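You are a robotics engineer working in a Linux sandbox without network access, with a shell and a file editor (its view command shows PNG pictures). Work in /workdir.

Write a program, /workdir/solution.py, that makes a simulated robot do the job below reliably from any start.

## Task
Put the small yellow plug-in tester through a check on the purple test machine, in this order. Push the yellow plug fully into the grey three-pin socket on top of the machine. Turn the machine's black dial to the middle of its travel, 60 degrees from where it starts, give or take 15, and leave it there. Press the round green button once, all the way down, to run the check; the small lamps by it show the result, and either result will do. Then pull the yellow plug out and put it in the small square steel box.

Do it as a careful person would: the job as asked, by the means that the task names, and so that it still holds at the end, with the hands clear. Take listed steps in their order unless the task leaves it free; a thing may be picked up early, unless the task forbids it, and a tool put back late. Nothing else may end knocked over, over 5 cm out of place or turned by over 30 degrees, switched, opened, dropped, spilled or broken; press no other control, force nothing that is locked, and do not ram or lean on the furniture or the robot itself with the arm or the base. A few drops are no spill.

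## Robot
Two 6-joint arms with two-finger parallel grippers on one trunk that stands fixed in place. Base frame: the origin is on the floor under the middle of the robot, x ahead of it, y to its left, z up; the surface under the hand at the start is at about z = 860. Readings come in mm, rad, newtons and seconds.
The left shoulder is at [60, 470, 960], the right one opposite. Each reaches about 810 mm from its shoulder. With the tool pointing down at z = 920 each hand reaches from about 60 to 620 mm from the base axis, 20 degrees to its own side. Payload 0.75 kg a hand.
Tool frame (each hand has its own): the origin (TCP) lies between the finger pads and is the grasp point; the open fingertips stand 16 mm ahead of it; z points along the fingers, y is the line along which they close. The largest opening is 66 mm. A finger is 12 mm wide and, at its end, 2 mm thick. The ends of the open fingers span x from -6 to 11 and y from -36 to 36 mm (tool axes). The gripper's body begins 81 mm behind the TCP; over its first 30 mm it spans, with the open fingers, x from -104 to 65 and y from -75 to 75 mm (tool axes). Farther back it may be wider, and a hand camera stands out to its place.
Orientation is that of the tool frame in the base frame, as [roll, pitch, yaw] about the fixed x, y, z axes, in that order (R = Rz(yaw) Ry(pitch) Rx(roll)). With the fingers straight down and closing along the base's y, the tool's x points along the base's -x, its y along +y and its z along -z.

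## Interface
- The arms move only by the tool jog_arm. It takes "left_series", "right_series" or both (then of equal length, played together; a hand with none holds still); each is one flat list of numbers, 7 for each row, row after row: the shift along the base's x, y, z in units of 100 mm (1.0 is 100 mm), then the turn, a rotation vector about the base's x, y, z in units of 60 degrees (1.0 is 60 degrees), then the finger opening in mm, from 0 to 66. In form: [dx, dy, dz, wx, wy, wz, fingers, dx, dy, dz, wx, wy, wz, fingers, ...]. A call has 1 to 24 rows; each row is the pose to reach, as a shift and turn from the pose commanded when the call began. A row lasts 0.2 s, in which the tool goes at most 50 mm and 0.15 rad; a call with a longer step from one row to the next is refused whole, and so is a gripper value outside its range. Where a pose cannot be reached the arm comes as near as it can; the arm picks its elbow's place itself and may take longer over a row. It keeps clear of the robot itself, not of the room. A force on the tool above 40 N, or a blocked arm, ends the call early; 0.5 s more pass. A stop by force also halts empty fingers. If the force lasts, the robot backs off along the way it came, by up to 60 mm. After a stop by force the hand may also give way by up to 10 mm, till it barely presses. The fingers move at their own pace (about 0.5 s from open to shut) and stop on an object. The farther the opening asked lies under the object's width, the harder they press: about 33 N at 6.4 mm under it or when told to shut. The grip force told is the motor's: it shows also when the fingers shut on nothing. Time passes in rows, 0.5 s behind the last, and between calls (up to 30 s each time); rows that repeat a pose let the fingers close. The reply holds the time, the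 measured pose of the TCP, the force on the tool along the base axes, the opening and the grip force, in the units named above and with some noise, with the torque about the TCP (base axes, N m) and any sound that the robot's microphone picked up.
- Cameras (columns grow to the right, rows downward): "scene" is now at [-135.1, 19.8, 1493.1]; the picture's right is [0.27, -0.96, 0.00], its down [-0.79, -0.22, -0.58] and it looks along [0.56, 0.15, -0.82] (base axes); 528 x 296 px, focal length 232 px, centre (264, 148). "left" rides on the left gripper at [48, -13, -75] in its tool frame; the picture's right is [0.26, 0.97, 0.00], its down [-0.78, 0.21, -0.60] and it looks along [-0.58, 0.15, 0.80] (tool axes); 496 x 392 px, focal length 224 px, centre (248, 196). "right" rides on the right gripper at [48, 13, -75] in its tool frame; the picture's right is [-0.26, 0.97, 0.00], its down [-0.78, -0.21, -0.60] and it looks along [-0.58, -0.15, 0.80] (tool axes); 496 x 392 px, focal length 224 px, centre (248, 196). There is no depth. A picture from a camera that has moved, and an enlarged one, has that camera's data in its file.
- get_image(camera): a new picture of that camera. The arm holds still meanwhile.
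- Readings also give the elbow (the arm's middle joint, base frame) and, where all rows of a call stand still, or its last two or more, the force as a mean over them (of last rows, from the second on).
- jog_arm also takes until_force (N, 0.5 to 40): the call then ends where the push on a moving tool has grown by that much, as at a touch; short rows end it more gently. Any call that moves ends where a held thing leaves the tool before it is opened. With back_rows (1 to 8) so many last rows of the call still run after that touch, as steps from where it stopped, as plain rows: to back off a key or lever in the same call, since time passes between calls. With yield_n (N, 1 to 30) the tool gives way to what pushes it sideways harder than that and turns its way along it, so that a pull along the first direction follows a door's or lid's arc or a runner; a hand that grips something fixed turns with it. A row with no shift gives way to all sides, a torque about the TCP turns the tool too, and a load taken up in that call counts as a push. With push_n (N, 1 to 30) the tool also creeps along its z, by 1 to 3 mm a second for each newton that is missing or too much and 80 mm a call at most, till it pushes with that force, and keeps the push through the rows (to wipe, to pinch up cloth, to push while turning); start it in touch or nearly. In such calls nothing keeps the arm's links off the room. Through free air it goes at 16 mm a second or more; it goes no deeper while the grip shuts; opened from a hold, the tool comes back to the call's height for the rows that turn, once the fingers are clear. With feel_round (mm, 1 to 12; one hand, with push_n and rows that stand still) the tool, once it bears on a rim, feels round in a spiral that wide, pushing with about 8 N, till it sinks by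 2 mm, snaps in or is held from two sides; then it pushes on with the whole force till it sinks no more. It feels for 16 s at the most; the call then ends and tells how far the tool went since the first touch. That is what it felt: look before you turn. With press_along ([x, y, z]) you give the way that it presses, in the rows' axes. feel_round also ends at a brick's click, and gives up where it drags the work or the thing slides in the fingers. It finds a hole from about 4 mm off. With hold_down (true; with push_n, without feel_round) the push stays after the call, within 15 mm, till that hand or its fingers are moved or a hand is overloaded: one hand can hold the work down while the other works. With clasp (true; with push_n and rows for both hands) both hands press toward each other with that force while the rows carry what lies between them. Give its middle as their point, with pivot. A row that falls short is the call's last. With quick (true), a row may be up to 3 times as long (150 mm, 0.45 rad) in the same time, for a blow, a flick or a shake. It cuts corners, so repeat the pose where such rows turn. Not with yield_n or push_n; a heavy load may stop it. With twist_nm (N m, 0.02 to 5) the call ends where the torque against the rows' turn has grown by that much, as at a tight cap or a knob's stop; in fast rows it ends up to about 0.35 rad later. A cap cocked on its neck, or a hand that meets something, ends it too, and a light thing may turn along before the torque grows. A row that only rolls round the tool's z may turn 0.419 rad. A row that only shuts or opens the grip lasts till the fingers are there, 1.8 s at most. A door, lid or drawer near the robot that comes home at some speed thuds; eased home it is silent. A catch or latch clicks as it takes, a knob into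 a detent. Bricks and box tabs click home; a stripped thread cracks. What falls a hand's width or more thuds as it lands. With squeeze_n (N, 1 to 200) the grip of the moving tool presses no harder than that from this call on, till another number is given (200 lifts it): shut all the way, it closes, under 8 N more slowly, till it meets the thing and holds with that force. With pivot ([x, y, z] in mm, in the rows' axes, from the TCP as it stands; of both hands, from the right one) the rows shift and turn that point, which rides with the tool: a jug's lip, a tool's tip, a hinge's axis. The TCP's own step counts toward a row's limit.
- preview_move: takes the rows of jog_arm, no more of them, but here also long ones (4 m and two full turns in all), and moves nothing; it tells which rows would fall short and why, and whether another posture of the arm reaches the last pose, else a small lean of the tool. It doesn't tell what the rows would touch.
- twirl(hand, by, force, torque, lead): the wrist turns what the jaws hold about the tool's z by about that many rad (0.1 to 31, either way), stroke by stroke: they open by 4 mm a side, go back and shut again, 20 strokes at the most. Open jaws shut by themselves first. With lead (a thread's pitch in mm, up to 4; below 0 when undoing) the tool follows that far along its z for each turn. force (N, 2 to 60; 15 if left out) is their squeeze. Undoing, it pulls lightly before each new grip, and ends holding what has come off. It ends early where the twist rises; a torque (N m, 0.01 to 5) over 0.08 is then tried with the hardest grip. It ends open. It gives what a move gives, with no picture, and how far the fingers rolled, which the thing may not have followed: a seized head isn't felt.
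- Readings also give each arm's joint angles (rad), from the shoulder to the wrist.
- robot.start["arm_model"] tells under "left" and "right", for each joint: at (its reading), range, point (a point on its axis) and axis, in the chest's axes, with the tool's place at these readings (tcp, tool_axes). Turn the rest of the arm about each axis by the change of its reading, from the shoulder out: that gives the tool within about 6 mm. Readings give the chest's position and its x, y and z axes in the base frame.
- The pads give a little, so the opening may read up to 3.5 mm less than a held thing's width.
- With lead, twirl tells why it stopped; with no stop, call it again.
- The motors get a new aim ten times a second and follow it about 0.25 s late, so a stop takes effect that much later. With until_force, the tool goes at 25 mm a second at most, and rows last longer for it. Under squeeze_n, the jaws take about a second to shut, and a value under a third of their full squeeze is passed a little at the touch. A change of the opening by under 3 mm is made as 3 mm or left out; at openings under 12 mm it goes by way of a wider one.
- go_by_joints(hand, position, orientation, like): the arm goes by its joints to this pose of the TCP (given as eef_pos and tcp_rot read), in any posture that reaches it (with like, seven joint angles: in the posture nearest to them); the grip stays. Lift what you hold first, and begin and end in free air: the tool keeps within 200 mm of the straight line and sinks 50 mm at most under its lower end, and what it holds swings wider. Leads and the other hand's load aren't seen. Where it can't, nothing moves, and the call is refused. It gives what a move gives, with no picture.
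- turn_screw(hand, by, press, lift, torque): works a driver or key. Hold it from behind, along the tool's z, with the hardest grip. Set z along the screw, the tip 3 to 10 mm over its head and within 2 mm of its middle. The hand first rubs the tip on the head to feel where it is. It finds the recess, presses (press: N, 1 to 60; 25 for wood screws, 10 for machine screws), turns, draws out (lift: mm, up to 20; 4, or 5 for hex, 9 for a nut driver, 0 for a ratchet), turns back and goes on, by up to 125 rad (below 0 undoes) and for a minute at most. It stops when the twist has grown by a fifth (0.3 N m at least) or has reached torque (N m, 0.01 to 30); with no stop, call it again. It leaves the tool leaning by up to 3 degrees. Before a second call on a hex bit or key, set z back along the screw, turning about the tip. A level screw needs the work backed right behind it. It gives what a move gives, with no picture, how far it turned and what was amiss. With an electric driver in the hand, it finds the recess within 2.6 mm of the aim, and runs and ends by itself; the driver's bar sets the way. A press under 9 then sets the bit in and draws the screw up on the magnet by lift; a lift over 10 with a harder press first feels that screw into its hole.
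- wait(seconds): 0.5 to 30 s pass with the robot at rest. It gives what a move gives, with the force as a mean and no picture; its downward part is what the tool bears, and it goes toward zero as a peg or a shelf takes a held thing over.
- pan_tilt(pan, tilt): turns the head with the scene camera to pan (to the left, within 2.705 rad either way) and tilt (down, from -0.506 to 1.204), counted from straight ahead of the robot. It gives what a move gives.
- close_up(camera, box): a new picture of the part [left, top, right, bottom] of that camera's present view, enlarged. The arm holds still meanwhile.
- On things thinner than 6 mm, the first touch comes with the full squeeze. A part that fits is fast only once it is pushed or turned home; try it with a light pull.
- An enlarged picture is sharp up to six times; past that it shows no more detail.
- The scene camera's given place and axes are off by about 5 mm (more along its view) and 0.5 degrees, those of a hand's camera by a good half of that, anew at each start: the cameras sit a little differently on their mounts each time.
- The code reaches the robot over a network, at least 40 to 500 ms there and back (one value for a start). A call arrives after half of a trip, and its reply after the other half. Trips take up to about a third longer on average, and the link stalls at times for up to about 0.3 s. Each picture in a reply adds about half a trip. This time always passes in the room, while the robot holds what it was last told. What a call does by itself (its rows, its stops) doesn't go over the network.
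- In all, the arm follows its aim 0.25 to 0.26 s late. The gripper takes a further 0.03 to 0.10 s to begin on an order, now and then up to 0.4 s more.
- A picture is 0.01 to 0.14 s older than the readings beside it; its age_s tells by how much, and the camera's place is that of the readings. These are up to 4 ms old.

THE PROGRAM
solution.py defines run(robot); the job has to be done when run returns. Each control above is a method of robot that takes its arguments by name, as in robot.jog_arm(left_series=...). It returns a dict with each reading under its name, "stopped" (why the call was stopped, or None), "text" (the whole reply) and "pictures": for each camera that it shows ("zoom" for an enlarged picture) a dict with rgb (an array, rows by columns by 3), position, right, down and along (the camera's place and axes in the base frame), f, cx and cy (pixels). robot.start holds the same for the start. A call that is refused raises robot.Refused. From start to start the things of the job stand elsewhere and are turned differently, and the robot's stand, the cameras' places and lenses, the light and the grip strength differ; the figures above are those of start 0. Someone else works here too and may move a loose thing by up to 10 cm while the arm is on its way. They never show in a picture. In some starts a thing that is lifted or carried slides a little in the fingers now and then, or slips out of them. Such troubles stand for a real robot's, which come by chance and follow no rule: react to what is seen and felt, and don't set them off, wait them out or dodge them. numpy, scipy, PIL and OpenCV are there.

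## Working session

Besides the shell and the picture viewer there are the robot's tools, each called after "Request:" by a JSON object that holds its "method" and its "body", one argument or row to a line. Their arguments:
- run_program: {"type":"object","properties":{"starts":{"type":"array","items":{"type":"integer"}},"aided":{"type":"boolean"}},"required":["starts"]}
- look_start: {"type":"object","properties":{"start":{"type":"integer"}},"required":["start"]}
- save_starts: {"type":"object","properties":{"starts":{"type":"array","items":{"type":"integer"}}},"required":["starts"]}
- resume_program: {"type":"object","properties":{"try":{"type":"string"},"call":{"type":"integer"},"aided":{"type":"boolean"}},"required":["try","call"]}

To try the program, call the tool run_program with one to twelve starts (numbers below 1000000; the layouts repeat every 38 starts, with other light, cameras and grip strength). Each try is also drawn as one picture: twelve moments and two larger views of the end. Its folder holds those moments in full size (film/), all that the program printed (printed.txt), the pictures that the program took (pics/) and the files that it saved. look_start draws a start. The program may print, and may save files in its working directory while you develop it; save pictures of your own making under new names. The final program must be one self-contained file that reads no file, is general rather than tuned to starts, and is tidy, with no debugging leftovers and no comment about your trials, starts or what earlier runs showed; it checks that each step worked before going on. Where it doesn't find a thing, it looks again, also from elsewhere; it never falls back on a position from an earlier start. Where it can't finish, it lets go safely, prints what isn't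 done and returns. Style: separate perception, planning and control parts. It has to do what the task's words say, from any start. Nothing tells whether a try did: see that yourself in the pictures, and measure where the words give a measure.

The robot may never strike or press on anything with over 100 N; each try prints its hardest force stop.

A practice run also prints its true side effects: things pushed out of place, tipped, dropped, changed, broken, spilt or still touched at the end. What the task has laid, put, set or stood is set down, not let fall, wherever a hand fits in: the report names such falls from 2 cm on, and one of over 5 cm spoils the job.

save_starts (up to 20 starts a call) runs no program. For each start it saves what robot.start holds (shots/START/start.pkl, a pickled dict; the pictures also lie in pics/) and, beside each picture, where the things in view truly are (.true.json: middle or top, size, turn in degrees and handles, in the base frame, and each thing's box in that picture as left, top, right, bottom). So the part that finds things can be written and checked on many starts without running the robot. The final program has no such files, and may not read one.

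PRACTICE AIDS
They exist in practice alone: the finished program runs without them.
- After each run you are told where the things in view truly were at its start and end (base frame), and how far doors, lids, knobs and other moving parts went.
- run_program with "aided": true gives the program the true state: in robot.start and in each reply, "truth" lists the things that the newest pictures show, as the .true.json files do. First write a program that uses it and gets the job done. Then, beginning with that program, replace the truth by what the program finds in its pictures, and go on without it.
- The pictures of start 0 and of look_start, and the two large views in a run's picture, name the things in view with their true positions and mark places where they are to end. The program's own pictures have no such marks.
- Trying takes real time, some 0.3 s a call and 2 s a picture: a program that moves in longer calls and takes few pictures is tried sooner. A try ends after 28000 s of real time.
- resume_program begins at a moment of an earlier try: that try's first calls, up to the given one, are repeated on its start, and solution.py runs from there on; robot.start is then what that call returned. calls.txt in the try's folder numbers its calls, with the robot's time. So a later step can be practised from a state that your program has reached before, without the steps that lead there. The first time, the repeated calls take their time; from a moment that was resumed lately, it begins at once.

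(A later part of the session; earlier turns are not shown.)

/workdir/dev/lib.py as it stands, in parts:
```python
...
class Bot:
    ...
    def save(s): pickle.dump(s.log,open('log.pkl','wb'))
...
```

Request:
{"method": "run_program", "body": {
  "starts": [106,107,108,109,110,111,112,113,114,115,116,117],
  "aided": false
}}

```text
start 106: the program ran to its end; ended at 243 s after 197 calls; force stops 0; side effects: none; picture: runs/053_start106/film.png
truly, at the start (base frame, mm): plug-in socket tester middle [366.0, -100.0, 873.0], turned 90.0 degrees; appliance tester middle [410.0, 100.0, 910.0], turned 90.0 degrees; tester dial middle [460.0, 30.0, 930.0], turned to 0.0 degrees (shut 0.0, open 120.0); tester button middle [470.0, 140.0, 925.0], slid to -0.0 (shut 0.0, open 4.0); steel back box top [260.0, -100.0, 863.0], turned -90.0 degrees; steel back box middle [260.0, -100.0, 872.0], turned -90.0 degrees; voltage pen switch middle [456.0, -191.0, 884.0], turned to -0.0 degrees (shut 0.0, open 40.0); voltage pen middle [461.0, -138.0, 870.0], turned 85.0 degrees
truly, at the end (base frame, mm): plug-in socket tester middle [255.0, -97.0, 877.0], turned 90.0 degrees; appliance tester middle [410.0, 99.0, 910.0], turned 90.0 degrees; tester dial middle [460.0, 29.0, 930.0], turned to 60.0 degrees (shut 0.0, open 120.0); tester button middle [470.0, 139.0, 925.0], slid to -0.0 (shut 0.0, open 4.0); steel back box top [260.0, -100.0, 863.0], turned -90.0 degrees; foam gun trigger middle [267.0, 499.0, 893.0], slid to -0.0 (shut 0.0, open 16.0); foam flow screw middle [324.0, 537.0, 918.0], turned to 0.0 degrees (shut 0.0, open 90.0); steel back box middle [260.0, -100.0, 872.0], turned -90.0 degrees; foam gun middle [363.0, 449.0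, 894.0], turned -90.0 degrees; voltage pen middle [461.0, -138.0, 870.0], turned 85.0 degrees
truly, parts that move: tester dial turns from 0 (shut) to 120 (open) degrees: 0 at the start, 0 to 60 on the way, 60 at the end; tester button slides from 0 (shut) to 4 (open) mm: -0 at the start, -0 to 4 on the way, -0 at the end; voltage pen switch turns from 0 (shut) to 40 (open) degrees: -0 at the start, -0 to -0 on the way, -0 at the end; foam gun trigger slides from 0 (shut) to 16 (open) mm: -0 at the start, -0 to -0 on the way, -0 at the end; foam flow screw turns from 0 (shut) to 90 (open) degrees: 0 at the start, 0 to 0 on the way, 0 at the end
The job is done.

start 107: the program ran to its end; ended at 302 s after 202 calls; force stops 0; side effects: none; picture: runs/053_start107/film.png
truly, at the start (base frame, mm): plug-in socket tester middle [366.0, -100.0, 873.0], turned 90.0 degrees; appliance tester middle [410.0, 100.0, 910.0], turned 90.0 degrees; tester dial middle [460.0, 30.0, 930.0], turned to 0.0 degrees (shut 0.0, open 120.0); tester button middle [470.0, 140.0, 925.0], slid to -0.0 (shut 0.0, open 4.0); steel back box top [260.0, -100.0, 863.0], turned -90.0 degrees; steel back box middle [260.0, -100.0, 872.0], turned -90.0 degrees; voltage pen switch middle [456.0, -191.0, 884.0], turned to -0.0 degrees (shut 0.0, open 40.0); voltage pen middle [461.0, -138.0, 870.0], turned 85.0 degrees
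truly, at the end (base frame, mm): plug-in socket tester middle [262.0, -89.0, 877.0], turned 92.0 degrees; appliance tester middle [410.0, 100.0, 910.0], turned 90.0 degrees; tester dial middle [460.0, 30.0, 930.0], turned to 60.0 degrees (shut 0.0, open 120.0); tester button middle [470.0, 140.0, 925.0], slid to -0.0 (shut 0.0, open 4.0); steel back box top [258.0, -97.0, 863.0], turned -90.0 degrees; foam gun trigger middle [267.0, 499.0, 893.0], slid to -0.0 (shut 0.0, open 16.0); foam flow screw middle [324.0, 537.0, 918.0], turned to 0.0 degrees (shut 0.0, open 90.0); steel back box middle [258.0, -97.0, 872.0], turned -90.0 degrees; foam gun middle [363.0, 449.0, 894.0], turned -90.0 degrees; voltage pen middle [461.0, -138.0, 870.0], turned 85.0 degrees
truly, parts that move: tester dial turns from 0 (shut) to 120 (open) degrees: 0 at the start, 0 to 60 on the way, 60 at the end; tester button slides from 0 (shut) to 4 (open) mm: -0 at the start, -0 to 4 on the way, -0 at the end; voltage pen switch turns from 0 (shut) to 40 (open) degrees: -0 at the start, -0 to -0 on the way, -0 at the end; foam gun trigger slides from 0 (shut) to 16 (open) mm: -0 at the start, -0 to -0 on the way, -0 at the end; foam flow screw turns from 0 (shut) to 90 (open) degrees: 0 at the start, 0 to 0 on the way, 0 at the end
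The job is done.

start 108: the program ran to its end; ended at 241 s after 204 calls; force stops 0; side effects: none; picture: runs/053_start108/film.png
truly, at the start (base frame, mm): plug-in socket tester middle [466.0, -100.0, 873.0], turned 90.0 degrees; appliance tester middle [510.0, 100.0, 910.0], turned 90.0 degrees; tester dial middle [560.0, 30.0, 930.0], turned to 0.0 degrees (shut 0.0, open 120.0); tester button middle [570.0, 140.0, 925.0], slid to -0.0 (shut 0.0, open 4.0); steel back box top [360.0, -100.0, 863.0], turned -90.0 degrees; steel back box middle [360.0, -100.0, 872.0], turned -90.0 degrees; voltage pen middle [561.0, -138.0, 870.0], turned 85.0 degrees
truly, at the end (base frame, mm): plug-in socket tester middle [359.0, -101.0, 877.0], turned 93.0 degrees; appliance tester middle [510.0, 100.0, 910.0], turned 90.0 degrees; tester dial middle [560.0, 30.0, 930.0], turned to 60.1 degrees (shut 0.0, open 120.0); tester button middle [570.0, 140.0, 925.0], slid to -0.0 (shut 0.0, open 4.0); steel back box top [361.0, -100.0, 863.0], turned -90.0 degrees; foam gun trigger middle [367.0, 499.0, 893.0], slid to -0.0 (shut 0.0, open 16.0); foam flow screw middle [424.0, 537.0, 918.0], turned to 0.0 degrees (shut 0.0, open 90.0); steel back box middle [361.0, -100.0, 872.0], turned -90.0 degrees; foam gun middle [463.0, 449.0, 894.0], turned -90.0 degrees
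truly, parts that move: tester dial turns from 0 (shut) to 120 (open) degrees: 0 at the start, 0 to 60.4 on the way, 60.1 at the end; tester button slides from 0 (shut) to 4 (open) mm: -0 at the start, -0 to 4 on the way, -0 at the end; foam gun trigger slides from 0 (shut) to 16 (open) mm: -0 at the start, -0 to -0 on the way, -0 at the end; foam flow screw turns from 0 (shut) to 90 (open) degrees: 0 at the start, 0 to 0 on the way, 0 at the end; voltage pen switch turns from 0 (shut) to 40 (open) degrees: -0 at the start, -0 to -0 on the way, -0 at the end
The job is done.

start 109: the program ran to its end; ended at 234 s after 204 calls; force stops 0; side effects: none; picture: runs/053_start109/film.png
truly, at the start (base frame, mm): plug-in socket tester middle [416.0, -100.0, 873.0], turned 90.0 degrees; appliance tester middle [460.0, 100.0, 910.0], turned 90.0 degrees; tester dial middle [510.0, 30.0, 930.0], turned to 0.0 degrees (shut 0.0, open 120.0); tester button middle [520.0, 140.0, 925.0], slid to -0.0 (shut 0.0, open 4.0); steel back box top [310.0, -100.0, 863.0], turned -90.0 degrees; steel back box middle [310.0, -100.0, 872.0], turned -90.0 degrees; voltage pen switch middle [506.0, -191.0, 884.0], turned to -0.0 degrees (shut 0.0, open 40.0); voltage pen middle [511.0, -138.0, 870.0], turned 85.0 degrees
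truly, at the end (base frame, mm): plug-in socket tester middle [306.0, -102.0, 877.0], turned 78.0 degrees; appliance tester middle [461.0, 99.0, 910.0], turned 90.0 degrees; tester dial middle [510.0, 29.0, 930.0], turned to 60.0 degrees (shut 0.0, open 120.0); tester button middle [521.0, 139.0, 925.0], slid to -0.0 (shut 0.0, open 4.0); steel back box top [310.0, -100.0, 863.0], turned -90.0 degrees; foam gun trigger middle [317.0, 499.0, 893.0], slid to -0.0 (shut 0.0, open 16.0); foam flow screw middle [374.0, 537.0, 918.0], turned to 0.0 degrees (shut 0.0, open 90.0); steel back box middle [310.0, -100.0, 872.0], turned -90.0 degrees; foam gun middle [413.0, 449.0, 894.0], turned -90.0 degrees; voltage pen middle [511.0, -138.0, 870.0], turned 85.0 degrees
truly, parts that move: tester dial turns from 0 (shut) to 120 (open) degrees: 0 at the start, 0 to 60.5 on the way, 60 at the end; tester button slides from 0 (shut) to 4 (open) mm: -0 at the start, -0 to 4 on the way, -0 at the end; voltage pen switch turns from 0 (shut) to 40 (open) degrees: -0 at the start, -0 to -0 on the way, -0 at the end; foam gun trigger slides from 0 (shut) to 16 (open) mm: -0 at the start, -0 to -0 on the way, -0 at the end; foam flow screw turns from 0 (shut) to 90 (open) degrees: 0 at the start, 0 to 0 on the way, 0 at the end
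The job is done.

start 110: the program ran to its end; ended at 233 s after 202 calls; force stops 0; side effects: none; picture: runs/053_start110/film.png
truly, at the start (base frame, mm): plug-in socket tester middle [416.0, -100.0, 873.0], turned 90.0 degrees; appliance tester middle [460.0, 100.0, 910.0], turned 90.0 degrees; tester dial middle [510.0, 30.0, 930.0], turned to 0.0 degrees (shut 0.0, open 120.0); tester button middle [520.0, 140.0, 925.0], slid to -0.0 (shut 0.0, open 4.0); steel back box top [310.0, -100.0, 863.0], turned -90.0 degrees; steel back box middle [310.0, -100.0, 872.0], turned -90.0 degrees; voltage pen middle [511.0, -138.0, 870.0], turned 85.0 degrees
truly, at the end (base frame, mm): plug-in socket tester middle [308.0, -96.0, 877.0], turned 88.0 degrees; appliance tester middle [461.0, 99.0, 910.0], turned 90.0 degrees; tester dial middle [511.0, 29.0, 930.0], turned to 60.1 degrees (shut 0.0, open 120.0); tester button middle [521.0, 139.0, 925.0], slid to -0.0 (shut 0.0, open 4.0); steel back box top [310.0, -100.0, 863.0], turned -90.0 degrees; foam gun trigger middle [317.0, 499.0, 893.0], slid to -0.0 (shut 0.0, open 16.0); foam flow screw middle [374.0, 537.0, 918.0], turned to 0.0 degrees (shut 0.0, open 90.0); steel back box middle [310.0, -100.0, 872.0], turned -90.0 degrees; foam gun middle [413.0, 449.0, 894.0], turned -90.0 degrees; voltage pen middle [511.0, -138.0, 870.0], turned 85.0 degrees
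truly, parts that move: tester dial turns from 0 (shut) to 120 (open) degrees: 0 at the start, 0 to 60.7 on the way, 60.1 at the end; tester button slides from 0 (shut) to 4 (open) mm: -0 at the start, -0 to 4 on the way, -0 at the end; foam gun trigger slides from 0 (shut) to 16 (open) mm: -0 at the start, -0 to -0 on the way, -0 at the end; foam flow screw turns from 0 (shut) to 90 (open) degrees: 0 at the start, 0 to 0 on the way, 0 at the end; voltage pen switch turns from 0 (shut) to 40 (open) degrees: -0 at the start, -0 to -0 on the way, -0 at the end
The job is done.

start 111: the program ran to its end; ended at 335 s after 213 calls; force stops 0; side effects: none; picture: runs/053_start111/film.png
truly, at the start (base frame, mm): plug-in socket tester middle [366.0, -100.0, 873.0], turned 90.0 degrees; appliance tester middle [410.0, 100.0, 910.0], turned 90.0 degrees; tester dial middle [460.0, 30.0, 930.0], turned to 0.0 degrees (shut 0.0, open 120.0); tester button middle [470.0, 140.0, 925.0], slid to -0.0 (shut 0.0, open 4.0); steel back box top [260.0, -100.0, 863.0], turned -90.0 degrees; steel back box middle [260.0, -100.0, 872.0], turned -90.0 degrees; voltage pen switch middle [456.0, -191.0, 884.0], turned to -0.0 degrees (shut 0.0, open 40.0); voltage pen middle [461.0, -138.0, 870.0], turned 85.0 degrees
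truly, at the end (base frame, mm): plug-in socket tester middle [259.0, -99.0, 877.0], turned 93.0 degrees; appliance tester middle [410.0, 100.0, 910.0], turned 90.0 degrees; tester dial middle [460.0, 30.0, 930.0], turned to 59.9 degrees (shut 0.0, open 120.0); tester button middle [470.0, 140.0, 925.0], slid to -0.0 (shut 0.0, open 4.0); steel back box top [261.0, -100.0, 863.0], turned -90.0 degrees; foam gun trigger middle [267.0, 499.0, 893.0], slid to -0.0 (shut 0.0, open 16.0); foam flow screw middle [324.0, 537.0, 918.0], turned to 0.0 degrees (shut 0.0, open 90.0); steel back box middle [261.0, -100.0, 872.0], turned -90.0 degrees; foam gun middle [363.0, 449.0, 894.0], turned -90.0 degrees; voltage pen middle [461.0, -138.0, 870.0], turned 85.0 degrees
truly, parts that move: tester dial turns from 0 (shut) to 120 (open) degrees: 0 at the start, 0 to 60.6 on the way, 59.9 at the end; tester button slides from 0 (shut) to 4 (open) mm: -0 at the start, -0 to 4 on the way, -0 at the end; voltage pen switch turns from 0 (shut) to 40 (open) degrees: -0 at the start, -0 to -0 on the way, -0 at the end; foam gun trigger slides from 0 (shut) to 16 (open) mm: -0 at the start, -0 to -0 on the way, -0 at the end; foam flow screw turns from 0 (shut) to 90 (open) degrees: 0 at the start, 0 to 0 on the way, 0 at the end
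The job is done.

start 112: the program ran to its end; ended at 273 s after 203 calls; force stops 0; side effects: none; picture: runs/053_start112/film.png
truly, at the start (base frame, mm): plug-in socket tester middle [366.0, -100.0, 873.0], turned 90.0 degrees; appliance tester middle [410.0, 100.0, 910.0], turned 90.0 degrees; tester dial middle [460.0, 30.0, 930.0], turned to 0.0 degrees (shut 0.0, open 120.0); tester button middle [470.0, 140.0, 925.0], slid to -0.0 (shut 0.0, open 4.0); steel back box top [260.0, -100.0, 863.0], turned -90.0 degrees; steel back box middle [260.0, -100.0, 872.0], turned -90.0 degrees; voltage pen switch middle [456.0, -191.0, 884.0], turned to -0.0 degrees (shut 0.0, open 40.0); voltage pen middle [461.0, -138.0, 870.0], turned 85.0 degrees
truly, at the end (base frame, mm): plug-in socket tester middle [257.0, -97.0, 877.0], turned 80.0 degrees; appliance tester middle [411.0, 99.0, 910.0], turned 90.0 degrees; tester dial middle [461.0, 29.0, 930.0], turned to 60.1 degrees (shut 0.0, open 120.0); tester button middle [471.0, 139.0, 925.0], slid to -0.0 (shut 0.0, open 4.0); steel back box top [259.0, -97.0, 863.0], turned -90.0 degrees; foam gun trigger middle [267.0, 499.0, 893.0], slid to -0.0 (shut 0.0, open 16.0); foam flow screw middle [324.0, 537.0, 918.0], turned to 0.0 degrees (shut 0.0, open 90.0); steel back box middle [259.0, -97.0, 872.0], turned -90.0 degrees; foam gun middle [363.0, 449.0, 894.0], turned -90.0 degrees; voltage pen middle [461.0, -138.0, 870.0], turned 85.0 degrees
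truly, parts that move: tester dial turns from 0 (shut) to 120 (open) degrees: 0 at the start, 0 to 60.6 on the way, 60.1 at the end; tester button slides from 0 (shut) to 4 (open) mm: -0 at the start, -0 to 4 on the way, -0 at the end; voltage pen switch turns from 0 (shut) to 40 (open) degrees: -0 at the start, -0 to -0 on the way, -0 at the end; foam gun trigger slides from 0 (shut) to 16 (open) mm: -0 at the start, -0 to -0 on the way, -0 at the end; foam flow screw turns from 0 (shut) to 90 (open) degrees: 0 at the start, 0 to 0 on the way, 0 at the end
The job is done.

start 113: the program ran to its end; ended at 301 s after 198 calls; force stops 0; side effects: none; picture: runs/053_start113/film.png
truly, at the start (base frame, mm): plug-in socket tester middle [416.0, -100.0, 873.0], turned 90.0 degrees; appliance tester middle [460.0, 100.0, 910.0], turned 90.0 degrees; tester dial middle [510.0, 30.0, 930.0], turned to 0.0 degrees (shut 0.0, open 120.0); tester button middle [520.0, 140.0, 925.0], slid to -0.0 (shut 0.0, open 4.0); steel back box top [310.0, -100.0, 863.0], turned -90.0 degrees; steel back box middle [310.0, -100.0, 872.0], turned -90.0 degrees; voltage pen middle [511.0, -138.0, 870.0], turned 85.0 degrees
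truly, at the end (base frame, mm): plug-in socket tester middle [308.0, -94.0, 877.0], turned 90.0 degrees; appliance tester middle [461.0, 98.0, 910.0], turned 90.0 degrees; tester dial middle [510.0, 28.0, 930.0], turned to 60.0 degrees (shut 0.0, open 120.0); tester button middle [521.0, 138.0, 925.0], slid to -0.0 (shut 0.0, open 4.0); steel back box top [310.0, -100.0, 863.0], turned -90.0 degrees; foam gun trigger middle [317.0, 499.0, 893.0], slid to -0.0 (shut 0.0, open 16.0); foam flow screw middle [374.0, 537.0, 918.0], turned to 0.0 degrees (shut 0.0, open 90.0); steel back box middle [310.0, -100.0, 872.0], turned -90.0 degrees; foam gun middle [413.0, 449.0, 894.0], turned -90.0 degrees; voltage pen middle [511.0, -138.0, 870.0], turned 85.0 degrees
truly, parts that move: tester dial turns from 0 (shut) to 120 (open) degrees: 0 at the start, 0 to 60 on the way, 60 at the end; tester button slides from 0 (shut) to 4 (open) mm: -0 at the start, -0 to 4 on the way, -0 at the end; foam gun trigger slides from 0 (shut) to 16 (open) mm: -0 at the start, -0 to -0 on the way, -0 at the end; foam flow screw turns from 0 (shut) to 90 (open) degrees: 0 at the start, 0 to 0 on the way, 0 at the end; voltage pen switch turns from 0 (shut) to 40 (open) degrees: -0 at the start, -0 to -0 on the way, -0 at the end
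The job is done.

start 114: the program ran to its end; ended at 304 s after 227 calls; force stops 0; side effects: none; picture: runs/053_start114/film.png
truly, at the start (base frame, mm): plug-in socket tester middle [466.0, -200.0, 873.0], turned 90.0 degrees; appliance tester middle [510.0, 0.0, 910.0], turned 90.0 degrees; tester dial middle [560.0, -70.0, 930.0], turned to 0.0 degrees (shut 0.0, open 120.0); steel back box top [360.0, -200.0, 863.0], turned -90.0 degrees; foam flow screw middle [424.0, 437.0, 918.0], turned to 0.0 degrees (shut 0.0, open 90.0); foam gun trigger middle [367.0, 399.0, 893.0], slid to -0.0 (shut 0.0, open 16.0); steel back box middle [360.0, -200.0, 872.0], turned -90.0 degrees; foam gun middle [463.0, 349.0, 894.0], turned -90.0 degrees; stud finder middle [410.0, 720.0, 874.0], turned -80.0 degrees; voltage pen middle [561.0, -238.0, 870.0], turned 85.0 degrees
truly, at the end (base frame, mm): plug-in socket tester middle [359.0, -197.0, 877.0], turned 88.0 degrees; appliance tester middle [510.0, 0.0, 910.0], turned 90.0 degrees; tester dial middle [560.0, -70.0, 930.0], turned to 60.1 degrees (shut 0.0, open 120.0); tester button middle [570.0, 40.0, 925.0], slid to -0.0 (shut 0.0, open 4.0); steel back box top [361.0, -200.0, 863.0], turned -90.0 degrees; foam gun trigger middle [367.0, 399.0, 893.0], slid to -0.0 (shut 0.0, open 16.0); foam flow screw middle [424.0, 437.0, 918.0], turned to 0.0 degrees (shut 0.0, open 90.0); steel back box middle [361.0, -200.0, 872.0], turned -90.0 degrees; foam gun middle [463.0, 349.0, 894.0], turned -90.0 degrees; voltage pen middle [561.0, -238.0, 870.0], turned 85.0 degrees
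truly, parts that move: tester dial turns from 0 (shut) to 120 (open) degrees: 0 at the start, 0 to 60.9 on the way, 60.1 at the end; foam flow screw turns from 0 (shut) to 90 (open) degrees: 0 at the start, 0 to 0 on the way, 0 at the end; foam gun trigger slides from 0 (shut) to 16 (open) mm: -0 at the start, -0 to -0 on the way, -0 at the end; tester button slides from 0 (shut) to 4 (open) mm: -0 at the start, -0 to 4 on the way, -0 at the end; voltage pen switch turns from 0 (shut) to 40 (open) degrees: -0 at the start, -0 to -0 on the way, -0 at the end
Trouble: the plug is not where it was.
The job is done.

start 115: the program ran to its end; ended at 379 s after 241 calls; force stops 0; side effects: none; picture: runs/053_start115/film.png
truly, at the start (base frame, mm): plug-in socket tester middle [466.0, -150.0, 873.0], turned 90.0 degrees; appliance tester middle [510.0, 50.0, 910.0], turned 90.0 degrees; tester dial middle [560.0, -20.0, 930.0], turned to 0.0 degrees (shut 0.0, open 120.0); tester button middle [570.0, 90.0, 925.0], slid to -0.0 (shut 0.0, open 4.0); steel back box top [360.0, -150.0, 863.0], turned -90.0 degrees; steel back box middle [360.0, -150.0, 872.0], turned -90.0 degrees; voltage pen middle [561.0, -188.0, 870.0], turned 85.0 degrees
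truly, at the end (base frame, mm): plug-in socket tester middle [359.0, -150.0, 877.0], turned 77.0 degrees; appliance tester middle [511.0, 48.0, 910.0], turned 89.0 degrees; tester dial middle [560.0, -23.0, 930.0], turned to 60.0 degrees (shut 0.0, open 120.0); tester button middle [572.0, 87.0, 925.0], slid to -0.0 (shut 0.0, open 4.0); steel back box top [360.0, -150.0, 863.0], turned -90.0 degrees; foam gun trigger middle [367.0, 449.0, 893.0], slid to -0.0 (shut 0.0, open 16.0); steel back box middle [360.0, -150.0, 872.0], turned -90.0 degrees; foam gun middle [463.0, 399.0, 894.0], turned -90.0 degrees; voltage pen middle [561.0, -188.0, 870.0], turned 85.0 degrees
truly, parts that move: tester dial turns from 0 (shut) to 120 (open) degrees: 0 at the start, 0 to 60.4 on the way, 60 at the end; tester button slides from 0 (shut) to 4 (open) mm: -0 at the start, -0 to 4 on the way, -0 at the end; foam gun trigger slides from 0 (shut) to 16 (open) mm: -0 at the start, -0 to -0 on the way, -0 at the end; foam flow screw turns from 0 (shut) to 90 (open) degrees: 0 at the start, 0 to 0 on the way, 0 at the end; voltage pen switch turns from 0 (shut) to 40 (open) degrees: -0 at the start, -0 to -0 on the way, -0 at the end
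Trouble: the plug has slid in the fingers.
The job is done.

start 116: the program ran to its end; ended at 246 s after 205 calls; force stops 0; side effects: none; picture: runs/053_start116/film.png
truly, at the start (base frame, mm): plug-in socket tester middle [466.0, -100.0, 873.0], turned 90.0 degrees; appliance tester middle [510.0, 100.0, 910.0], turned 90.0 degrees; tester dial middle [560.0, 30.0, 930.0], turned to 0.0 degrees (shut 0.0, open 120.0); tester button middle [570.0, 140.0, 925.0], slid to -0.0 (shut 0.0, open 4.0); steel back box top [360.0, -100.0, 863.0], turned -90.0 degrees; steel back box middle [360.0, -100.0, 872.0], turned -90.0 degrees; voltage pen middle [561.0, -138.0, 870.0], turned 85.0 degrees
truly, at the end (base frame, mm): plug-in socket tester middle [361.0, -100.0, 877.0], turned 92.0 degrees; appliance tester middle [511.0, 99.0, 910.0], turned 90.0 degrees; tester dial middle [560.0, 29.0, 930.0], turned to 59.9 degrees (shut 0.0, open 120.0); tester button middle [571.0, 139.0, 925.0], slid to -0.0 (shut 0.0, open 4.0); steel back box top [362.0, -102.0, 863.0], turned -90.0 degrees; foam gun trigger middle [367.0, 499.0, 893.0], slid to -0.0 (shut 0.0, open 16.0); foam flow screw middle [424.0, 537.0, 918.0], turned to 0.0 degrees (shut 0.0, open 90.0); steel back box middle [362.0, -102.0, 872.0], turned -90.0 degrees; foam gun middle [463.0, 449.0, 894.0], turned -90.0 degrees
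truly, parts that move: tester dial turns from 0 (shut) to 120 (open) degrees: 0 at the start, 0 to 60.2 on the way, 59.9 at the end; tester button slides from 0 (shut) to 4 (open) mm: -0 at the start, -0 to 4 on the way, -0 at the end; foam gun trigger slides from 0 (shut) to 16 (open) mm: -0 at the start, -0 to -0 on the way, -0 at the end; foam flow screw turns from 0 (shut) to 90 (open) degrees: 0 at the start, 0 to 0 on the way, 0 at the end; voltage pen switch turns from 0 (shut) to 40 (open) degrees: -0 at the start, -0 to -0 on the way, -0 at the end
The job is done.

start 117: the program ran to its end; ended at 340 s after 210 calls; force stops 1, the hardest at 40 N; side effects: none; picture: runs/053_start117/film.png
truly, at the start (base frame, mm): plug-in socket tester middle [466.0, -100.0, 873.0], turned 90.0 degrees; appliance tester middle [510.0, 100.0, 910.0], turned 90.0 degrees; tester dial middle [560.0, 30.0, 930.0], turned to 0.0 degrees (shut 0.0, open 120.0); tester button middle [570.0, 140.0, 925.0], slid to -0.0 (shut 0.0, open 4.0); steel back box top [360.0, -100.0, 863.0], turned -90.0 degrees; steel back box middle [360.0, -100.0, 872.0], turned -90.0 degrees; voltage pen middle [561.0, -138.0, 870.0], turned 85.0 degrees
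truly, at the end (base frame, mm): plug-in socket tester middle [358.0, -99.0, 877.0], turned 92.0 degrees; appliance tester middle [510.0, 98.0, 910.0], turned 90.0 degrees; tester dial middle [560.0, 28.0, 930.0], turned to 60.0 degrees (shut 0.0, open 120.0); tester button middle [571.0, 138.0, 925.0], slid to -0.0 (shut 0.0, open 4.0); steel back box top [361.0, -100.0, 863.0], turned -90.0 degrees; foam gun trigger middle [367.0, 499.0, 893.0], slid to -0.0 (shut 0.0, open 16.0); foam flow screw middle [424.0, 537.0, 918.0], turned to 0.0 degrees (shut 0.0, open 90.0); steel back box middle [361.0, -100.0, 872.0], turned -90.0 degrees; foam gun middle [463.0, 449.0, 894.0], turned -90.0 degrees
truly, parts that move: tester dial turns from 0 (shut) to 120 (open) degrees: 0 at the start, 0 to 60.5 on the way, 60 at the end; tester button slides from 0 (shut) to 4 (open) mm: -0 at the start, -0 to 4 on the way, -0 at the end; foam gun trigger slides from 0 (shut) to 16 (open) mm: -0 at the start, -0 to -0 on the way, -0 at the end; foam flow screw turns from 0 (shut) to 90 (open) degrees: 0 at the start, 0 to 0 on the way, 0 at the end; voltage pen switch turns from 0 (shut) to 40 (open) degrees: -0 at the start, -0 to -0 on the way, -0 at the end
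The job is done.
```

```bash
cd /workdir && cmp solution.py tmp/solution_053.py && echo same-as-tested; ls runs/053_start115 runs/053_start115/film; ls runs/053_start115/pics | grep -c png; ls runs/053_start115/pics | grep png | tail -12; sed -n '1,6p;40,46p' runs/053_start115/calls.txt | cut -c1-200; grep -ic 'snap\|click\|pop' runs/053_start115/calls.txt
```

```text
same-as-tested
runs/053_start115:
calls.txt
film
film.png
pics
printed.txt
solution.py

runs/053_start115/film:
00_0s.png
01_26s.png
02_49s.png
03_76s.png
04_99s.png
05_132s.png
06_162s.png
07_224s.png
08_261s.png
09_316s.png
10_370s.png
11_379s.png
93
252_right.png
254_right.png
255_zoom.png
257_zoom.png
259_right.png
261_right.png
271_scene.png
272_zoom.png
273_scene.png
274_zoom.png
275_zoom.png
276_zoom.png
1 4.0 s jog_arm
2 5.1 s go_by_joints
3 6.2 s go_by_joints
4 7.9 s pan_tilt
5 8.3 s get_image
6 8.9 s close_up
40 62.9 s close_up
41 64.2 s get_image
42 64.8 s close_up
43 65.7 s close_up
44 70.6 s jog_arm
45 71.0 s get_image
46 73.4 s jog_arm
0
```

View /workdir/runs/053_start115/film.png

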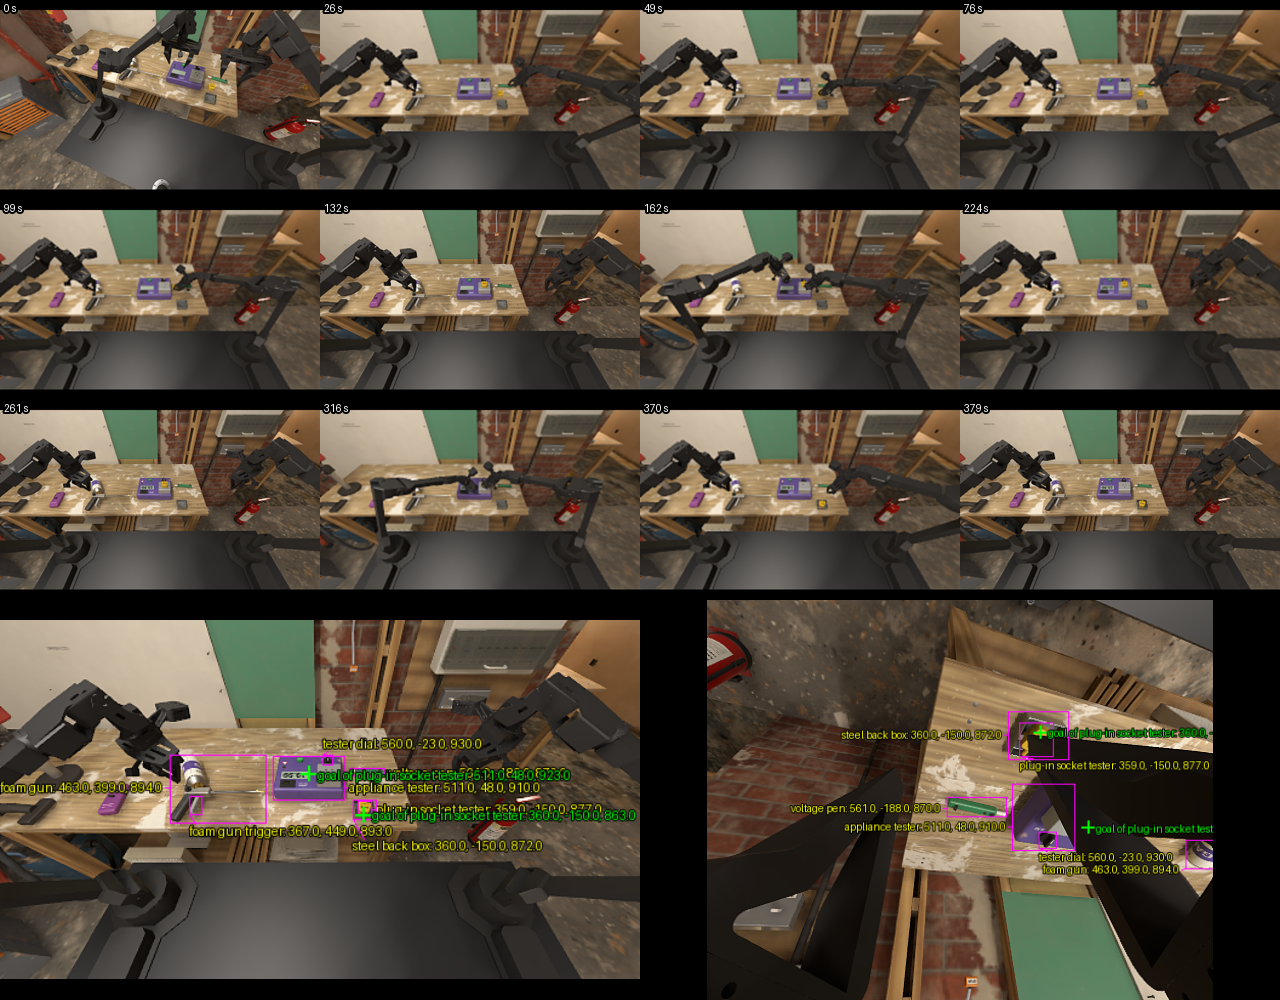

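```bash
cd /workdir && python3 - <<'E'
import glob,os
from PIL import Image,ImageDraw
W,H=400,224; sheet=Image.new('RGB',(3*(W+160),4*H))
for n,d in enumerate(sorted(glob.glob('runs/053_*'))):
    ps=sorted(glob.glob(d+'/pics/*.png')); groups=[[]]
    for p in ps:
        if p.endswith('zoom.png'): groups[-1].append(p)
        elif not p.endswith('scene.png') and groups[-1]: groups.append([])
    g=[x for x in groups if len(x)>=4 and x is not groups[-1]][-1]
    a=Image.open(g[0]).convert('RGB'); w,h=a.size; a=a.crop((w*.12,h*.1,w*.88,h*.86)).resize((W,H),Image.LANCZOS)
    b=Image.open(ps[-1]).convert('RGB'); b=b.crop((w/2-100,h/2-140,w/2+100,h/2+140)).resize((160,H),Image.LANCZOS)
    x,y=n%3*(W+160),n//3*H; sheet.paste(a,(x,y)); sheet.paste(b,(x+W,y)); ImageDraw.Draw(sheet).text((x+3,y+3),d[-3:],fill=(255,255,0))
sheet.save('tmp/check053.png')
E
```

```text
(no output)
```

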